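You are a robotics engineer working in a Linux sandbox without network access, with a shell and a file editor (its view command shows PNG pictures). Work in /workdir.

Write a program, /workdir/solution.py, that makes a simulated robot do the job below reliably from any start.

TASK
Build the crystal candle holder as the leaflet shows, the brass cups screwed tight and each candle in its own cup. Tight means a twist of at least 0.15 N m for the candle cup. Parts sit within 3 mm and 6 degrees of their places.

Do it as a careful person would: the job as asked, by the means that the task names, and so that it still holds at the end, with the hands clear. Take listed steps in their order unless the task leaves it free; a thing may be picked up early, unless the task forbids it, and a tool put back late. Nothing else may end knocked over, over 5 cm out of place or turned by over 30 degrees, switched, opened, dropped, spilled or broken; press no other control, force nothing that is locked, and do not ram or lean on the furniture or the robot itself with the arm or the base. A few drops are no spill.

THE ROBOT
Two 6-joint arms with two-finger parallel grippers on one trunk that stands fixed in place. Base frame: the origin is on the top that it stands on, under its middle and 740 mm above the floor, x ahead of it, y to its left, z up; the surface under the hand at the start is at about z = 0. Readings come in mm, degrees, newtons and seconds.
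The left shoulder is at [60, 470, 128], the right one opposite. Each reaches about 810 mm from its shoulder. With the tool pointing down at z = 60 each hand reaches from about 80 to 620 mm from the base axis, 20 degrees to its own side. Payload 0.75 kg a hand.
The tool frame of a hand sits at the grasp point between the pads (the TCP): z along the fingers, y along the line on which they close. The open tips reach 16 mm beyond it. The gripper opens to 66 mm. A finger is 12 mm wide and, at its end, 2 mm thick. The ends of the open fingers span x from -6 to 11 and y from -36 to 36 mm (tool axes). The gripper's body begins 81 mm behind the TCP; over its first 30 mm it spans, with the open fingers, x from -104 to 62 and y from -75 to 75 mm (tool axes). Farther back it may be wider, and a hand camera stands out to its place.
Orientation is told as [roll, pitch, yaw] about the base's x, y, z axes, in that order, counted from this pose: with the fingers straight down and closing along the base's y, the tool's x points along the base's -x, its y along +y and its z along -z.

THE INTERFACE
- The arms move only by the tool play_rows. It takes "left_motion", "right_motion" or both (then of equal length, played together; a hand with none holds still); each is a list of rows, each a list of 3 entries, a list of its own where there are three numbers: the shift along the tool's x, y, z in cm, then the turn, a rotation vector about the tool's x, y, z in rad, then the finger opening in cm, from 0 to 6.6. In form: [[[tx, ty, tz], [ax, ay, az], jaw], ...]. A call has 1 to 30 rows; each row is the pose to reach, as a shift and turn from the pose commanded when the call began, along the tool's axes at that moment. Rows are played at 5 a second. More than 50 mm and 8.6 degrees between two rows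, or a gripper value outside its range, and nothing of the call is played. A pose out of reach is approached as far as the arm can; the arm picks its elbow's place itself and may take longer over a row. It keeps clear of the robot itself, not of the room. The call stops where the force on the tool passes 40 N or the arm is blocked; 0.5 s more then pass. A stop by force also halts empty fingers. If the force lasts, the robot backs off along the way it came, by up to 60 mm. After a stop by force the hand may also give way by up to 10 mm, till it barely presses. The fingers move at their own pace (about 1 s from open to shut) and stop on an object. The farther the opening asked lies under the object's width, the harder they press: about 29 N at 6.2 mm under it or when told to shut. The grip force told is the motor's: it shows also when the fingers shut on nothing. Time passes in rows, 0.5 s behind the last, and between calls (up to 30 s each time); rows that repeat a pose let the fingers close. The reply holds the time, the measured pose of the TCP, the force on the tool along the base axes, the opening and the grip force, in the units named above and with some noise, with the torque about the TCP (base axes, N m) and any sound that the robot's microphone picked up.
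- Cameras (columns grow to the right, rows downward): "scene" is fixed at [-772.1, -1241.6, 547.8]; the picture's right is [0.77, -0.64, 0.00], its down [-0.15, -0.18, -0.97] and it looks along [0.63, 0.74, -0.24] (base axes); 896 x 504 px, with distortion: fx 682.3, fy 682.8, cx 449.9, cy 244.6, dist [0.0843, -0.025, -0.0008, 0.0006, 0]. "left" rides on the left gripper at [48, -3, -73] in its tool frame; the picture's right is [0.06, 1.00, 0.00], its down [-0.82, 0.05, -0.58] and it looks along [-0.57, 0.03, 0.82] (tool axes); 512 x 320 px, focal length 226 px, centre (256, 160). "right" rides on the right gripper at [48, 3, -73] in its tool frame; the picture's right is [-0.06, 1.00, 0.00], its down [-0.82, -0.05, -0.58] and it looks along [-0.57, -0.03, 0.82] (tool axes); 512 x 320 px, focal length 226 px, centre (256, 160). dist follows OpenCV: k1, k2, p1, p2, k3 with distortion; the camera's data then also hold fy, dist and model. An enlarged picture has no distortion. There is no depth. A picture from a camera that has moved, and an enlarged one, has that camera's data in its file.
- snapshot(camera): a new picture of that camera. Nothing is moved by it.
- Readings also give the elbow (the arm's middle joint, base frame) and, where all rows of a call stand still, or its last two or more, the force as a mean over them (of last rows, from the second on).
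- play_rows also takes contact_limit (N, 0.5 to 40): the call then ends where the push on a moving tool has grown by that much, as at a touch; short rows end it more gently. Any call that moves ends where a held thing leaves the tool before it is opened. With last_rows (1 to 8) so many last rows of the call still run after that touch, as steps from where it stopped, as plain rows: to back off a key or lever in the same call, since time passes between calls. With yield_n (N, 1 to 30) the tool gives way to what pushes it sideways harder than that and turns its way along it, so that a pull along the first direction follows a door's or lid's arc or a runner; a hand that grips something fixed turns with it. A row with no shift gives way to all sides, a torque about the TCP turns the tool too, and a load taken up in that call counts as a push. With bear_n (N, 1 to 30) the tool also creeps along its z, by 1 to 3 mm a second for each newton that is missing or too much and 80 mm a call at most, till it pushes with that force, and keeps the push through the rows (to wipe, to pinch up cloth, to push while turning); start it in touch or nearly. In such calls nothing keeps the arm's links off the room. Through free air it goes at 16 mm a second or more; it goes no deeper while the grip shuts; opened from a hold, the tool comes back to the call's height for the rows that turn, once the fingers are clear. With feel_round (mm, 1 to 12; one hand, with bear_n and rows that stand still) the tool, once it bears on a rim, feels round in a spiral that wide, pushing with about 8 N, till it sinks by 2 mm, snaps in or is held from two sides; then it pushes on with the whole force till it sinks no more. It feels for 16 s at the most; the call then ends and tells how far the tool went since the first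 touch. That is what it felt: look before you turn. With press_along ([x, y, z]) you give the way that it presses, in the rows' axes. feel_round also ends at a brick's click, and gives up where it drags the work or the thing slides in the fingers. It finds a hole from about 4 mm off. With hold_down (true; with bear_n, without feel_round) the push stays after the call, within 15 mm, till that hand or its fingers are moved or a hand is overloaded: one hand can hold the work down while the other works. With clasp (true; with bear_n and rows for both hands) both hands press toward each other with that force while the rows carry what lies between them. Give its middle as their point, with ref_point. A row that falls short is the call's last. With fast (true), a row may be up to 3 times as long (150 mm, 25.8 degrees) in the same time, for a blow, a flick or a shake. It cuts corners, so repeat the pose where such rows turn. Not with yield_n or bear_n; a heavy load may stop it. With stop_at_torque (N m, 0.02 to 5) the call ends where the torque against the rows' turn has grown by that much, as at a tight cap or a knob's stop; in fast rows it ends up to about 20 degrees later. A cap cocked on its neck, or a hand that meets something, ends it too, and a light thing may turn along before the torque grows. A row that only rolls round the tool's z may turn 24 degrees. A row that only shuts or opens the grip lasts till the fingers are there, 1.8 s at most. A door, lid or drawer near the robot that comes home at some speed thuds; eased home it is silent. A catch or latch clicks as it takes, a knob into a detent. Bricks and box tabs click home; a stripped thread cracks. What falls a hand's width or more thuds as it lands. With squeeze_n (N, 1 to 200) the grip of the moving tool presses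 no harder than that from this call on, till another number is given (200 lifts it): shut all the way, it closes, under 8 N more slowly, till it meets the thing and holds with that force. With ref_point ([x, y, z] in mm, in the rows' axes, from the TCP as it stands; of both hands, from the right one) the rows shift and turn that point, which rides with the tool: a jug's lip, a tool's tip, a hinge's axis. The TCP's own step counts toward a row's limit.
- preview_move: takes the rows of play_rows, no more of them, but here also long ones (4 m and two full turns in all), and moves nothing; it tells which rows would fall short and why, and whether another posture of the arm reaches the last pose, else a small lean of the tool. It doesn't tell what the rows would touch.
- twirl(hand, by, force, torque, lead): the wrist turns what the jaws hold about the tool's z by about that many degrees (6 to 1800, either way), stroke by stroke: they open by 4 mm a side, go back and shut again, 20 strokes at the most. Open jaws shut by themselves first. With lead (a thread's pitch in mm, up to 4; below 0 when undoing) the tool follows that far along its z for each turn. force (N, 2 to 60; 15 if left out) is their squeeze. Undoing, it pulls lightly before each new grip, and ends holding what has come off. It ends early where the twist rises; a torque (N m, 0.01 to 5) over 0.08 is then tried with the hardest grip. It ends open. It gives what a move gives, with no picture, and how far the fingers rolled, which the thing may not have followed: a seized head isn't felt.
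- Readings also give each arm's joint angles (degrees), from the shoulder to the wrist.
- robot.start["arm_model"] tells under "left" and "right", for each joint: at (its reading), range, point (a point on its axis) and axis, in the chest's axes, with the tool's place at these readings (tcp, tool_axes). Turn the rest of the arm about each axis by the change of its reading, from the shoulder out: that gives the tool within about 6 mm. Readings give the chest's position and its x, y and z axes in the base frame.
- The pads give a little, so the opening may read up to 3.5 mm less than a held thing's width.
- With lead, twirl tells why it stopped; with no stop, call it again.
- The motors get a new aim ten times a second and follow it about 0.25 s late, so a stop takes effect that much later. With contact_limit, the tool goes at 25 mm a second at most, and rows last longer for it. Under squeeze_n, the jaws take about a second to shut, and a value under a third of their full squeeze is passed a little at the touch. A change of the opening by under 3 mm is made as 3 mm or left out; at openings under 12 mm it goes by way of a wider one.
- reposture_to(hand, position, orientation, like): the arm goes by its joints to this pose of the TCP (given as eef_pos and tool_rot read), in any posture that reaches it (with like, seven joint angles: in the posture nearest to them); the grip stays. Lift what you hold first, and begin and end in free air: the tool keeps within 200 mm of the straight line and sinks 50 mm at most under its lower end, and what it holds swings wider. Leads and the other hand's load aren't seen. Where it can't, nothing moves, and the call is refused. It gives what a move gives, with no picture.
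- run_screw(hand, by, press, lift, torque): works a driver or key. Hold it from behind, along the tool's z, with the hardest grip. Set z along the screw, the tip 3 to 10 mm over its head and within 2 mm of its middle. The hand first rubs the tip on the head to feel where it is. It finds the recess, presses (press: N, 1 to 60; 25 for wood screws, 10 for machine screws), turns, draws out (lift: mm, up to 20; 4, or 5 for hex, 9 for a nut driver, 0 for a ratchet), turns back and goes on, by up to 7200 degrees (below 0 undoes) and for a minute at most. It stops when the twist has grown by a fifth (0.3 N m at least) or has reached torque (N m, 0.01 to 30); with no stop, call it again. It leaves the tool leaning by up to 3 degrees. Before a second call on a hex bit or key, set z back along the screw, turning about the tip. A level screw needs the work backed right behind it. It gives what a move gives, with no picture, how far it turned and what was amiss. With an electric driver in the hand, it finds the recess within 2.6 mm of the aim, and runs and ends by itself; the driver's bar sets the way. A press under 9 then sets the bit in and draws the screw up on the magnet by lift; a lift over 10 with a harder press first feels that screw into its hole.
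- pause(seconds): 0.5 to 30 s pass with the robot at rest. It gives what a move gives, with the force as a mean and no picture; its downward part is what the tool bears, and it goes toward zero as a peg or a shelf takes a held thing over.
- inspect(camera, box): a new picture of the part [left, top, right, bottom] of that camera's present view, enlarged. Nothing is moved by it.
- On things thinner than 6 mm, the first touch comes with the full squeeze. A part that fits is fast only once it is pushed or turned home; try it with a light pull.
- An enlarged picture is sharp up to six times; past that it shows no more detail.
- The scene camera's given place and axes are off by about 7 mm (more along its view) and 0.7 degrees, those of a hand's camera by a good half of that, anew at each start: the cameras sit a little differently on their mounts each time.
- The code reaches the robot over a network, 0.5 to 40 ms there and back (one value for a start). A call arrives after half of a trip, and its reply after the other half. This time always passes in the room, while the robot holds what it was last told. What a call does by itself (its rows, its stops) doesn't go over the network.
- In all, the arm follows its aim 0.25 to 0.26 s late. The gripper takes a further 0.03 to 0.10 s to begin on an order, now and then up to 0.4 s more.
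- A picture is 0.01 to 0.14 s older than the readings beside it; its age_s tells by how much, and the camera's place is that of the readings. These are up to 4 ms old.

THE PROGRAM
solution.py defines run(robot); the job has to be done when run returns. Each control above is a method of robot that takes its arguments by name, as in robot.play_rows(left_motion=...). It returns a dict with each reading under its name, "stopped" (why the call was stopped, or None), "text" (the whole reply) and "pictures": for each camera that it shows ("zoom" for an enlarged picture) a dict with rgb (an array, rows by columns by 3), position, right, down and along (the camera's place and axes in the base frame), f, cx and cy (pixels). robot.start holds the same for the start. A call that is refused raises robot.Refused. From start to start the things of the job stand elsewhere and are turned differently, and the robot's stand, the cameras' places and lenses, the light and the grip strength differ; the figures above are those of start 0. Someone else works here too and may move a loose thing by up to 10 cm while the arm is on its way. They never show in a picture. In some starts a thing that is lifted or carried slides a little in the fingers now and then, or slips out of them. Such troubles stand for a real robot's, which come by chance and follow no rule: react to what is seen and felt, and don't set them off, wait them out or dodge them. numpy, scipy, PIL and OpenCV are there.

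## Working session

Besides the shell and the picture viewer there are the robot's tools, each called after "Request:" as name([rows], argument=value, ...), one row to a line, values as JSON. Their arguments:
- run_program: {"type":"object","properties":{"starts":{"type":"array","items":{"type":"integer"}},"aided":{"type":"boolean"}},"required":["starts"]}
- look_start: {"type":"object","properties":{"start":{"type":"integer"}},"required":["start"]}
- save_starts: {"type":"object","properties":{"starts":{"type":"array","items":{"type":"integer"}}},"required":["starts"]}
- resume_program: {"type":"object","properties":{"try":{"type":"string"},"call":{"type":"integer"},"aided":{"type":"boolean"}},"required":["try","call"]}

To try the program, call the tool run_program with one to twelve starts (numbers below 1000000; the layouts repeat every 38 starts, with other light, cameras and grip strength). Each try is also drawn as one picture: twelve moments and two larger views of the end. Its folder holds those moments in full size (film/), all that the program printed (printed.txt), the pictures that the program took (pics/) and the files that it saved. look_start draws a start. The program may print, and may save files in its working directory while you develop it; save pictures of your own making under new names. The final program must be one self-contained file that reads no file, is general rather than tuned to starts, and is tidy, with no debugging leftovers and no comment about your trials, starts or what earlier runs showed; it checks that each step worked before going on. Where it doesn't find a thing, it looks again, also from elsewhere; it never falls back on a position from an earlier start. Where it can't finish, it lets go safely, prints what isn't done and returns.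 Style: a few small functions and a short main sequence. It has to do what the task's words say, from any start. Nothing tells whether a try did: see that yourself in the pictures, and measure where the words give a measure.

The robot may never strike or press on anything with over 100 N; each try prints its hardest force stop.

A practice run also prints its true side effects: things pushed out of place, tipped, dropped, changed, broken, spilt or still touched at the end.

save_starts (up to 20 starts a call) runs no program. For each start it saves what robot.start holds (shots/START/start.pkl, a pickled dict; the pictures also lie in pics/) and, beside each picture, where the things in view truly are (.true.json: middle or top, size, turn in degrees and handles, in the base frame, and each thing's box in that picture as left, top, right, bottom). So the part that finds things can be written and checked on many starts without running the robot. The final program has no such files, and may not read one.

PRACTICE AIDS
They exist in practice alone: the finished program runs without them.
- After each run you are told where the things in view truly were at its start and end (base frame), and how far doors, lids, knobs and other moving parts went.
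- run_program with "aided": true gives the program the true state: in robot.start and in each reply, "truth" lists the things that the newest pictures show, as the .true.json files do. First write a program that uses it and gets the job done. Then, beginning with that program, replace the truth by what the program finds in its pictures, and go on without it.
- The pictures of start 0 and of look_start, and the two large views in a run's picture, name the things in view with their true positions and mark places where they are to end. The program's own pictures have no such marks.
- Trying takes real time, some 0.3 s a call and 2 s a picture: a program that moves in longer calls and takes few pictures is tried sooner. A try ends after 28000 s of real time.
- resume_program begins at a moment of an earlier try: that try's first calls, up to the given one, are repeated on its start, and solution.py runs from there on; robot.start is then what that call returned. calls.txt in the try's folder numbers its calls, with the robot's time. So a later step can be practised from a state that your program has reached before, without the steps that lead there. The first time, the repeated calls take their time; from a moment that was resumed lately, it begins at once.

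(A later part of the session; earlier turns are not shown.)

```bash
cd /workdir && grep -ci 'crack\|click\|thud\|sound' runs/043_start231/log.txt; grep -v '^          err' runs/043_start231/log.txt | grep ' r play_rows  r1 ' | head -14 | cut -c1-170; echo; grep -v '^          err' runs/042_start231/log.txt | grep ' r p' | grep -B6 -A5 'M\[[^]]*-0.33\]' | cut -c1-170 | head -14; grep '  screw' runs/039_start231/log.txt | cut -c1-250
```

```text
0
    #1167 t1479 r play_rows  r1 p[254.8 -73.1 121.6] q[ 65.  19.  85.  -4.  78. -70.] F[0.6 1.6 0.6] M[0.   0.03 0.03] w43.5 
    #1168 t1480 r play_rows  r1 p[254.5 -73.4 120.2] q[ 65.  19.  85.  -4.  78. -67.] F[0.  0.1 1.3] M[0.08 0.05 0.05] w43.5 
    #1169 t1481 r play_rows  r1 p[254.5 -73.8 120. ] q[ 65.  19.  85.  -4.  78. -64.] F[0.  1.9 0.9] M[-0.05  0.03  0.03] w43.5 
    #1170 t1481 r play_rows  r1 p[254.  -74.8 119.2] q[ 65.  19.  85.  -4.  78. -61.] F[-1.1 -1.2  0.1] M[0.04 0.02 0.01] w43.5 
    #1171 t1482 r play_rows  r1 p[254.7 -74.5 119.2] q[ 65.  19.  85.  -4.  78. -58.] F[1.3 2.  1.7] M[-0.06  0.05  0.06] w43.5 
    #1172 t1483 r play_rows  r1 p[254.6 -75.1 119.3] q[ 65.  19.  85.  -4.  78. -55.] F[-0.2 -0.9  0.4] M[0.04 0.02 0.02] w43.5 
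    #1173 t1484 r play_rows  r1 p[255.5 -75.2 118.9] q[ 65.  19.  85.  -4.  78. -52.] F[-0.2  0.9 -0.5] M[-0.02 -0.01  0.  ] w43.5 
    #1174 t1485 r play_rows  r1 p[252.7 -75.  118.7] q[ 65.  19.  85.  -4.  78. -50.] F[-2.4 -2.   2.5] M[ 0.7  -0.35  0.45] w43.5 
    #1175 t1485 r play_rows  r1 p[253.8 -75.3 118.6] q[ 65.  19.  85.  -4.  78. -52.] F[ 0.8 -0.1  0.3] M[ 0.03 -0.07 -0.03] w43.5 
    #1176 t1486 r play_rows  r1 p[254.  -75.7 118.7] q[ 65.  19.  85.  -4.  78. -55.] F[-0.5  0.5  0.4] M[-0.03 -0.01 -0.07] w43.5 
    #1177 t1487 r play_rows  r1 p[254.  -75.7 118.7] q[ 65.  19.  85.  -4.  78. -58.] F[-1.1 -1.4  0.4] M[ 0.01 -0.03 -0.06] w43.5 
    #1178 t1488 r play_rows  r1 p[255.  -75.8 118.6] q[ 65.  19.  85.  -4.  78. -60.] F[-0.8 -1.   0.1] M[ 0.    0.01 -0.03] w43.5 
    #1179 t1488 r play_rows  r1 p[254.8 -75.7 118.5] q[ 65.  19.  85.  -4.  78. -64.] F[-0.3  0.5 -0.1] M[-0.06 -0.02 -0.02] w43.5 
    #1180 t1489 r play_rows  r1 p[254.7 -75.2 118.5] q[ 65.  19.  85.  -4.  78. -66.] F[0.6 1.5 0.4] M[-0.03  0.02 -0.02] w43.5 

    #1118 t1466 r pause {'seconds': 0.5} r0 p[254.3 -74.8 122. ] q[ 65.  19.  85.  -4.  78. -94.] F[-0.2  1.3  5. ] M[-0.12  0.23 -0.12] w28.2 
    #1119 t1467 r play_rows  r1 p[254.3 -74.8 122. ] q[ 65.  19.  85.  -4.  78. -96.] F[ 0.3 -0.9  1. ] M[ 0.07  0.07 -0.07] w28.2 
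    #1120 t1468 r pause {'seconds': 0.5} r0 p[254.3 -74.8 122. ] q[ 65.  19.  85.  -4.  78. -96.] F[-1.7 -0.6  1.2] M[ 0.17 -0.06 -0.08] w28.2 
    #1121 t1469 r pause {'seconds': 0.5} r0 p[254.4 -74.8 122. ] q[ 65.  19.  85.  -4.  78. -96.] F[-1.3 -0.7  0.2] M[ 0.2  -0.03 -0.05] w28.2 
    #1122 t1470 r pause {'seconds': 0.5} r0 p[254.4 -74.8 122. ] q[ 65.  19.  85.  -4.  78. -96.] F[-1.1 -1.5  1.2] M[ 0.22 -0.07 -0.08] w28.2 
    #1123 t1471 r pause {'seconds': 0.5} r0 p[254.3 -74.8 122. ] q[ 65.  19.  85.  -4.  78. -96.] F[-0.4 -1.3  1.3] M[ 0.23 -0.06 -0.05] w28.2 
    #1124 t1472 r play_rows  r1 p[254.4 -74.8 121.9] q[ 65.  19.  85.  -4.  78. -98.] F[-0.5  0.4  3.3] M[-0.02  0.25 -0.33] w28.2 
    #1125 t1473 r pause {'seconds': 0.5} r0 p[254.4 -74.9 121.9] q[ 65.  19.  85.  -4.  78. -98.] F[0.3 1.3 4.2] M[-0.14  0.34 -0.32] w28.2 
    #1126 t1474 r pause {'seconds': 0.5} r0 p[254.4 -74.8 122. ] q[ 65.  19.  85.  -4.  78. -98.] F[-1.1  1.3  3.6] M[-0.15  0.32 -0.34] w28.2 
    #1127 t1475 r pause {'seconds': 0.5} r0 p[254.4 -74.8 122. ] q[ 65.  19.  85.  -4.  78. -98.] F[-0.4  1.6  3.3] M[-0.14  0.34 -0.36] w28.2 
    #1128 t1476 r pause {'seconds': 0.5} r0 p[254.4 -74.8 122. ] q[ 65.  19.  85.  -4.  78. -98.] F[-0.3  1.5  4.1] M[-0.13  0.3  -0.3 ] w28.2 
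    #1129 t1477 r play_rows  r1 p[255.7 -75.  121.8] q[ 65.  19.  85.  -4.  78. -98.] F[ 0.5 -0.1  1.3] M[-0.04  0.04 -0.06] w44.2 
  screw [('left', np.float64(0.11), np.float64(25.0), array([-70.,  48.,  34.,  -2.,  93., -30.])), ('right', np.float64(2.0), np.float64(115.0), array([ 65.,  19.,  85.,  -4.,  78., -85.]))]
  screw [('left', np.float64(2.0), np.float64(230.0), array([ -60.,    7.,   91.,   -2.,   81., -115.])), ('right', 0.0, np.float64(0.0), False)]
  screw [('left', np.float64(1.97), np.float64(230.0), array([ -66.,   26.,   53.,   -2.,  100., -115.])), ('right', np.float64(0.4), np.float64(230.0), array([  70.,   38.,   35.,   -4.,  104., -115.]))]
```

```bash
cd /workdir; ls; wc -l src/*; cat mk.py; cat src/i_work.py
```

```text
benches
body.py
body2.py
d_exp.py
dev.py
e1.py
e2.py
e3.py
e4.py
e5.py
ed.py
exp.py
final.py
fs.py
ih.py
iht.py
jit.py
kin.py
lab.py
lf.py
lg.sh
mem.py
mk.py
montage.py
o0.txt
o1.txt
off1.py
off2.py
off3.py
one.py
pics
plan_views.py
resume.py
runs
shots
solution.py
src
src_bak028
src_bak035
src_bak037
src_old1
st.py
start0
strip.py
t.py
t1.py
t2.py
t3.py
t4.py
t5.py
t6.py
t7.py
t8.py
tg.py
tr.sh
undo.py
undo2.py
v
vb.py
vh.py
vl.py
x.py
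  132 src/a_kin.py
  253 src/b_arm.py
  113 src/c_calib.py
  187 src/d_shape.py
   93 src/e_room.py
  229 src/f_find.py
  144 src/g_bench.py
  152 src/h_plan.py
  403 src/i_work.py
 1706 total
"""mk.py [try call [extra.py]]: builds solution.py; with a try and call, one that resumes there"""
import sys,glob,pickle
s='\n\n\n'.join(open(f).read().strip('\n') for f in sorted(glob.glob('/workdir/src/*.py')))+'\n'
open('/workdir/final.py','w').write(s)
s+=open('/workdir/lab.py').read()
if len(sys.argv)>2:
    D=pickle.load(open(f'/workdir/runs/{sys.argv[1]}/states/{sys.argv[2]}.pkl','rb')); D['call']=int(sys.argv[2])
    s+=f'\nSTATE={pickle.dumps(D)!r}\n'
    s+=open(sys.argv[3]).read() if len(sys.argv)>3 else open('/workdir/resume.py').read()
open('/workdir/solution.py','w').write(s)


# ---------------------------------------------------------------- handling the parts

class Replan(Trouble):
    """A part lies otherwise than was thought."""


def travel(bench, arm, goal):
    """Go to these joint readings, clear of everything."""
    for route in itertools.islice(routes(arm, goal, hand_spheres(arm.jaw, arm.held), bench.obstacles(arm)), 12):
        if arm.may_go(spaced(route)):
            return arm.follow(route[1:])
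    raise Trouble(f"the {arm.side} arm has no free way")


def park(bench, arms, but=None):
    for arm in arms:
        if arm is not but and np.abs(arm.joints() - PARKED).max() > rad(3):
            travel(bench, arm, PARKED)


def choose(bench, arms, parts, goal):
    """A plan that the robot accepts, with the route to its first look."""
    for plan, margin in candidates(bench, arms, parts, goal):
        arm = plan.arm
        park(bench, arms, but=arm)
        arm.jaw, look = opening(plan.part.shape), backed(plan.pose, LOOK_BACK)
        T = shifted(plan.pose, margin * (unit((SHOULDER[arm.side] - plan.part.centre) * [1, 1, 0]) - UP))
        for route in itertools.islice(routes(arm, arm.joints(look), hand_spheres(OPEN), bench.obstacles(arm)), 1):
            if arm.may_go(spaced(route), arm.line(look, T) + arm.line(T, shifted(T, (LIFT + 10 + margin) * UP))):
                return plan, route
    raise Trouble(f"no {goal.shape.name} is within reach")


def holds(arm):
    return arm.held is not None and -7 < arm.width() - 2 * arm.held.shape.radius < 2.5


def locate(bench, part, pictures):
    """The part as these close pictures show it."""
    seen = refit(part, pictures, 2)
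    if part.shape is not CANDLE or part.axis[2] < 1:
        seen = max(seen, examine([part.shape], part.centre[:2], bench.mat, pictures, reach=10, step=0.7), key=merit)
    end_on = Part(BALL, seen.centre, unit(pictures[-1].eye - seen.centre))  # no straight edges, which the grid has too
    if fit_part(end_on if part.shape is BALL else seen, pictures[-1:], freedom(1.5)).score < 0.2:
        bench.empty.append(part.centre)
        raise Trouble(f"a {part.shape.name} is not where it was seen")
    bench.replace(part, seen)
    alike = abs(seen.axis @ part.axis) if part.shape in SYMMETRIC else seen.axis @ part.axis
    if norm(seen.centre - part.centre) > 6 or alike < np.cos(rad(12)):
        raise Replan
    return seen


def take(bench, plan, route):
    """Look at the part on the way in, grip it and lift it."""
    arm, part, T, pictures = plan.arm, plan.part, plan.pose, []
    arm.follow(route[1:])
    for back in (LOOK_BACK, 25):
        arm.settle(backed(T, back), within=4, step=15)
        pictures.append(arm.look_at(part.centre, max(part.shape.radius + 20, part.shape.top + 8)))
        seen = locate(bench, part, pictures)
        R = swing(part.axis * np.sign(part.axis @ seen.axis), seen.axis)
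        T, part = frame(seen.centre + R @ (T[:3, 3] - part.centre), R @ T[:3, :3]), seen
    arm.settle(T, within=1.0)
    arm.set_jaw(0, squeeze_n=200)
    arm.held = part.moved(inverse(arm.pose()))
    arm.held.centre[1] = 0
    if part.shape in SYMMETRIC and arm.held.axis[2] > 0:
        arm.held.axis = -arm.held.axis
    if not holds(arm):
        raise Trouble(f"the {arm.side} hand has missed the {part.shape.name}")
    bench.replace(part, None)
    arm.straight(shifted(T, LIFT * UP), step=10)


def look_in_hand(arm):
    """Note where the part now sits between the fingers, in which it may have slid or turned."""
    if not holds(arm):
        raise Trouble(f"the {arm.side} hand has lost its part")
    shape = arm.held.shape
    picture = arm.look_at(apply(arm.pose(), arm.held.centre), max(shape.radius, shape.top) + 15)
    picture.clear = picture.seamless > 0
    R, expected = picture.tool[:3, :3].T, arm.held.moved(picture.tool)
    spread = np.block([[R * [[2], [0.5], [2]], np.zeros((3, 3))], [np.zeros((2, 3)), R[:2] * [[0.015], [0.05]]]])

    def best_of(*offsets):
        guesses = [arm.held.nudged([x, 0, z, 0, tilt, 0]) for x, z, tilt in itertools.product(*offsets)]
        measure = outermost if shape is BALL else agreement
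        return max((fit([guess.moved(picture.tool)], [picture], spread, measure)[0] for guess in guesses), key=worth)

    def worth(part):
        return part.score - 0.006 * norm(part.centre - expected.centre) - 0.2 * angle(part.axis, expected.axis)

    best = best_of((-4, 0, 4), (-4, 0, 4), (-0.2, 0, 0.2))
    if best.score < 0.36 or norm(best.centre - expected.centre) > 4:
        best = max(best, best_of(range(-12, 13, 4), range(-8, 21, 4), (-0.4, -0.2, 0, 0.2, 0.4)), key=worth)
    arm.held = best.moved(inverse(picture.tool))


def back_away(arm):
    """Draw the open hand back along its fingers."""
    clear = arm.eased(backed(arm.pose(), RETREAT))
    arm.straight(clear, step=10)
    if gap(arm.pose(), clear)[0] > 20:
        raise Trouble(f"the {arm.side} hand has not come clear")


def let_go(arm, shape):
    arm.set_jaw(opening(shape))
    arm.held = None
    back_away(arm)


def seated(goal, pictures, within=2.5):
    """The part as the pictures show it at its goal, or None if it is not there."""
    if goal.shape is CANDLE:
        seen, within = fit_part(goal, pictures, freedom(1, 0.02)), 6
    else:
        seen = fit_part(goal, pictures, freedom([1, 1, 2], 0.03))
    off = seen.centre - goal.centre
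    plain = seen.score > (0.25 if len(pictures) == 1 else 0.19)
    return seen if plain and norm(off[:2]) < 4.5 and abs(off[2]) < within else None


def check_seat(arm, goal, within=2.5):
    seen = seated(goal, [arm.look_at(goal.centre, max(goal.shape.radius, goal.shape.top) + 15)], within)
    if seen is None:
        raise Trouble(f"the {goal.shape.name} is not in its place")
    return seen


def offset(arm, goal):
    """How far beside and how far above its goal the held part is."""
    off = apply(arm.pose(), arm.held.centre) - goal.centre
    return norm(off[:2]), off[2]


def above(arm, goal, azimuth, height):
    """The tool pose that has the held part at this height above its goal."""
    return shifted(holding(arm.held, goal, azimuth), height * UP)


def line_up(bench, arm, goal):
    """Bring the held part just over the rod's tip, the cup or the free spot. Returns the hand's azimuth."""
    entry = bench.entry(goal)
    for _ in range(3):
        comfort, azimuth = way_to_put(bench, arm, arm.held, goal)
        if not comfort:
            break
        hover = arm.eased(above(arm, goal, azimuth, entry + HOVER))
        travel(bench, arm, arm.joints(hover))
        look_in_hand(arm)
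        if gap(hover, arm.eased(above(arm, goal, azimuth, entry + HOVER)))[1] < rad(6):
            arm.settle(arm.eased(above(arm, goal, azimuth, entry + 7)), within=1.5, step=4)
            arm.settle(above(arm, goal, azimuth, entry + 2), within=0.8, step=3)
            return azimuth
    raise Trouble(f"the {goal.shape.name} sits badly in the hand")


def thread(arm, goal, azimuth, entry):
    """Start the held part onto its rod or into its cup; where it meets a rim, feel for the hole."""
    deepest = min(8, entry + 1)
    for depth in (1, 4, deepest):
        arm.straight(above(arm, goal, azimuth, entry - depth), step=2)
    if offset(arm, goal)[1] > entry - deepest / 2:
        downward = (-UP @ arm.aim[:3, :3]).tolist()
        arm.call("play_rows", **arm.rows([arm.aim]), bear_n=4, feel_round=5, press_along=downward)
        arm.anchor()
    beside, height = offset(arm, goal)
    if beside > 5 or height > entry - deepest / 2 or not holds(arm):
        raise Trouble(f"the {goal.shape.name} does not go on")


def put(bench, arm, goal):
    """Bring the held part down to its goal (on a rod, in a cup or on the bench) and let go."""
    azimuth = line_up(bench, arm, goal)
    if bench.entry(goal):
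        thread(arm, goal, azimuth, bench.entry(goal))
    down = shifted(arm.pose(), -(offset(arm, goal)[1] + 1) * UP)
    for _ in range(4):
        arm.straight(down, step=7)
        if offset(arm, goal)[1] < 1:
            break
    if offset(arm, goal)[0] > 7:
        raise Trouble(f"the {goal.shape.name} has come down beside its place")
    let_go(arm, goal.shape)


def bring(bench, arms, goal, rod):
    """Bring a part to the goal, by way of a free spot where it cannot be done in one go."""
    for _ in range(5):
        plan, route = choose(bench, arms, bench.parts_for(goal.shape, rod), goal)
        try:
            take(bench, plan, route)
        except Replan:
            continue
        put(bench, plan.arm, plan.goal)
        seen = check_seat(plan.arm, plan.goal)
        if plan.goal is goal:
            return
        bench.add(seen, rod)
    raise Trouble(f"no {goal.shape.name} could be taken")


# ---------------------------------------------------------------- screwing the cups

SEATED, TIGHT = 0.12, 0.27  # N m; the latter as read, with the wrist's own friction in it


def grip_cup(arm, T, squeeze):
    arm.follow([arm.joints(T)])
    arm.settle(T, within=1.2, step=4)
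    arm.set_jaw(0, squeeze_n=squeeze)
    if abs(arm.width() - 2 * CUP.radius) > 3:
        raise Trouble("the fingers have missed the cup")
    return arm.pose()


def strays(arm, start):
    """Fingers that slip on a seated cup roll the hand off to the side."""
    return norm((arm.pose() - start)[:2, 3]) > 4


def run_down(arm, T, stroke):
    """Turn the cup clockwise with a light grip, stroke by stroke, until it meets its seat."""
    for _ in range(int(rad(1500) / stroke)):
        start = grip_cup(arm, T, squeeze=16)
        met = arm.roll(stroke, sink=5.0, stop_at_torque=SEATED) or strays(arm, start)
        arm.set_jaw(opening(CUP))
        if met:
            return


def tighten(arm, T):
    """Turn the cup in small steps with the full grip. Tells whether the twist has risen to tight."""
    start = grip_cup(arm, T, squeeze=200)
    for _ in range(14):
        arm.roll(rad(3))
        twist = arm.get("wrist_torque")[2]
        if twist > TIGHT or strays(arm, start):
            break
    arm.set_jaw(opening(CUP))
    return twist > TIGHT


def screw(bench, arms, rod):
    """Screw the cup that rests on this rod down and tight."""
    cup = bench.stacks[rod][-1]
    (comfort, T, stroke), arm = max(((way_to_screw(bench, arm, cup), arm) for arm in arms), key=lambda way: way[0][0])
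    if not comfort:
        raise Trouble(f"no hand can turn the {rod} cup")
    park(bench, arms, but=arm)
    arm.jaw, lookout = opening(CUP), arm.joints(arm.eased(backed(T, 32)))
    travel(bench, arm, lookout)
    T = shifted(T, (check_seat(arm, cup, within=6).centre - cup.centre) * [1, 1, 0])
    arm.settle(arm.eased(backed(T, 24)), within=2)
    for _ in range(5):
        run_down(arm, T, stroke)
        if tighten(arm, T @ frame(0, turn(max(0, stroke / 2 - rad(15)) * UP))):
            let_go(arm, CUP)
            arm.follow([lookout])
            return check_seat(arm, cup)
    let_go(arm, CUP)
    raise Trouble(f"the {rod} cup does not get tight")


# ---------------------------------------------------------------- looking over the bench, and mishaps

def survey(arm, postures, go, scatter):
    """Pictures from these postures high over the bench; with a scatter, from other places each time."""
    views = []
    for posture in postures:
        change = np.random.uniform(-scatter, scatter, 6) * [1, 0.3, 0.3, 1, 1, 3]
        try:
            go(np.minimum(rad(posture + change), HIGHEST - 0.1))
            views.append(arm.look_around())
        except Trouble as trouble:
            print(trouble)
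    go(PARKED)
    return views


def get_to_know(arms):
    """Raise the hands, calibrate the arms and find everything on the bench."""
    for arm in arms:
        arm.anchor()
        arm.follow([arm.joints() + rad([0, -25, 25, 0, 0, 0]) * (arm.joints()[2] < rad(50))])
        arm.straight(shifted(arm.pose(), UP * max(0, 280 - arm.pose()[2, 3])))
        arm.follow([PARKED])
    for scatter in (0, 3, 3):
        try:
            views = [survey(arm, SURVEY[arm.side], lambda q: arm.follow([q]), scatter) for arm in arms]
            for arm, pictures in zip(arms, views):
                calibrate(arm, pictures)
            align(arms, sum(views, []))
            return Bench(sum(views, []))
        except Trouble as trouble:
            print(trouble)
    raise Trouble("the things on the bench could not be found")


def set_aside(bench, arm, rod):
    """Lift the held part off the rod that it may be on, and put it on a free spot, as upright as can be."""
    rise = bench.entry(arm.held.moved(arm.pose())) + HOVER
    with contextlib.suppress(Trouble):
        arm.straight(arm.eased(shifted(arm.pose(), max(rise, 0) * UP)), step=7)
    look_in_hand(arm)
    for tilt in (0, 20, 90, 45):
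        for spot in bench.free_spots(arm.held.shape, tilt)[:40]:
            if way_to_put(bench, arm, arm.held, spot)[0] > 0.2:
                put(bench, arm, spot)
                return bench.add(spot, rod)
    raise Trouble(f"there is no place to put the {arm.held.shape.name} down")


def recover(bench, arms, rod):
    """Empty the hands and look over the bench again. Returns the new pictures."""
    for _ in range(3):
        try:
            for arm in arms:
                arm.anchor()
                if holds(arm):
                    set_aside(bench, arm, rod)
                elif arm.jaw == 0:
                    let_go(arm, arm.held.shape if arm.held else CUP)
                elif distances(arm.pose()[:3, 3], bench.obstacles(arm)) < 15:
                    back_away(arm)
            park(bench, arms)
            pictures = []
            for arm in arms:
                postures = SURVEY[arm.side] + [HOLDER_VIEW[arm.side]]
                pictures += survey(arm, postures, functools.partial(travel, bench, arm), scatter=6)
            bench.follow_holder(pictures)
            return pictures
        except Trouble as trouble:
            print(trouble)
    raise Trouble("the hands could not be cleared")


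def give_up(bench, arms):
    """Lower what a hand still holds until it rests on something, let go, and take the hands away."""
    for arm in arms:
        with contextlib.suppress(Trouble):
            if holds(arm):
                arm.straight(shifted(arm.pose(), -apply(arm.pose(), arm.held.centre)[2] * UP), step=8, contact_limit=10)
        with contextlib.suppress(Trouble):
            if arm.jaw == 0:
                let_go(arm, BALL)
            park(bench, [arm])


# ---------------------------------------------------------------- the job

def assemble(bench, arms, shape, rod):
    """Put the next part on this rod, and screw it tight if it is a cup."""
    stack, below, loose = bench.stacks[rod], list(bench.stacks[rod]), THREAD * (shape is CUP)
    for bench.setbacks in range(6):
        try:
            for arm in arms:
                arm.anchor()
            if stack == below:
                bring(bench, arms, bench.seat(shape, rod, raised=loose), rod)
                stack.append(bench.seat(shape, rod))
            if shape is CUP:
                screw(bench, arms, rod)
            return
        except Trouble as trouble:
            print(trouble)
        pictures = recover(bench, arms, rod)
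        stack[:] = below
        if seated(bench.seat(shape, rod, raised=loose / 2), pictures, within=2.5 + loose / 2):
            stack.append(bench.seat(shape, rod))
        bench.take_stock(pictures)
    raise Trouble(f"the {shape.name} could not be put on the {rod} rod")


def check_candles(bench, arms):
    """Look over the finished holder, and note a candle that has not stayed in its cup."""
    pictures = recover(bench, arms, None)
    for stack in bench.stacks.values():
        if not seated(stack[-1], pictures):
            stack.pop()
            bench.take_stock(pictures)


def run(robot):
    arms, bench = [Arm(robot, side) for side in SHOULDER], None
    try:
        bench = get_to_know(arms)
        for _ in range(3):
            for shape, rod in bench.remaining():
                assemble(bench, arms, shape, rod)
            check_candles(bench, arms)
            if not bench.remaining():
                return
    except Trouble as trouble:
        print(trouble)
    if bench:
        give_up(bench, arms)
    left = bench.remaining() if bench else STEPS
    print("Not done:", ", ".join(f"{shape.name} on the {rod} rod" for shape, rod in left))
```

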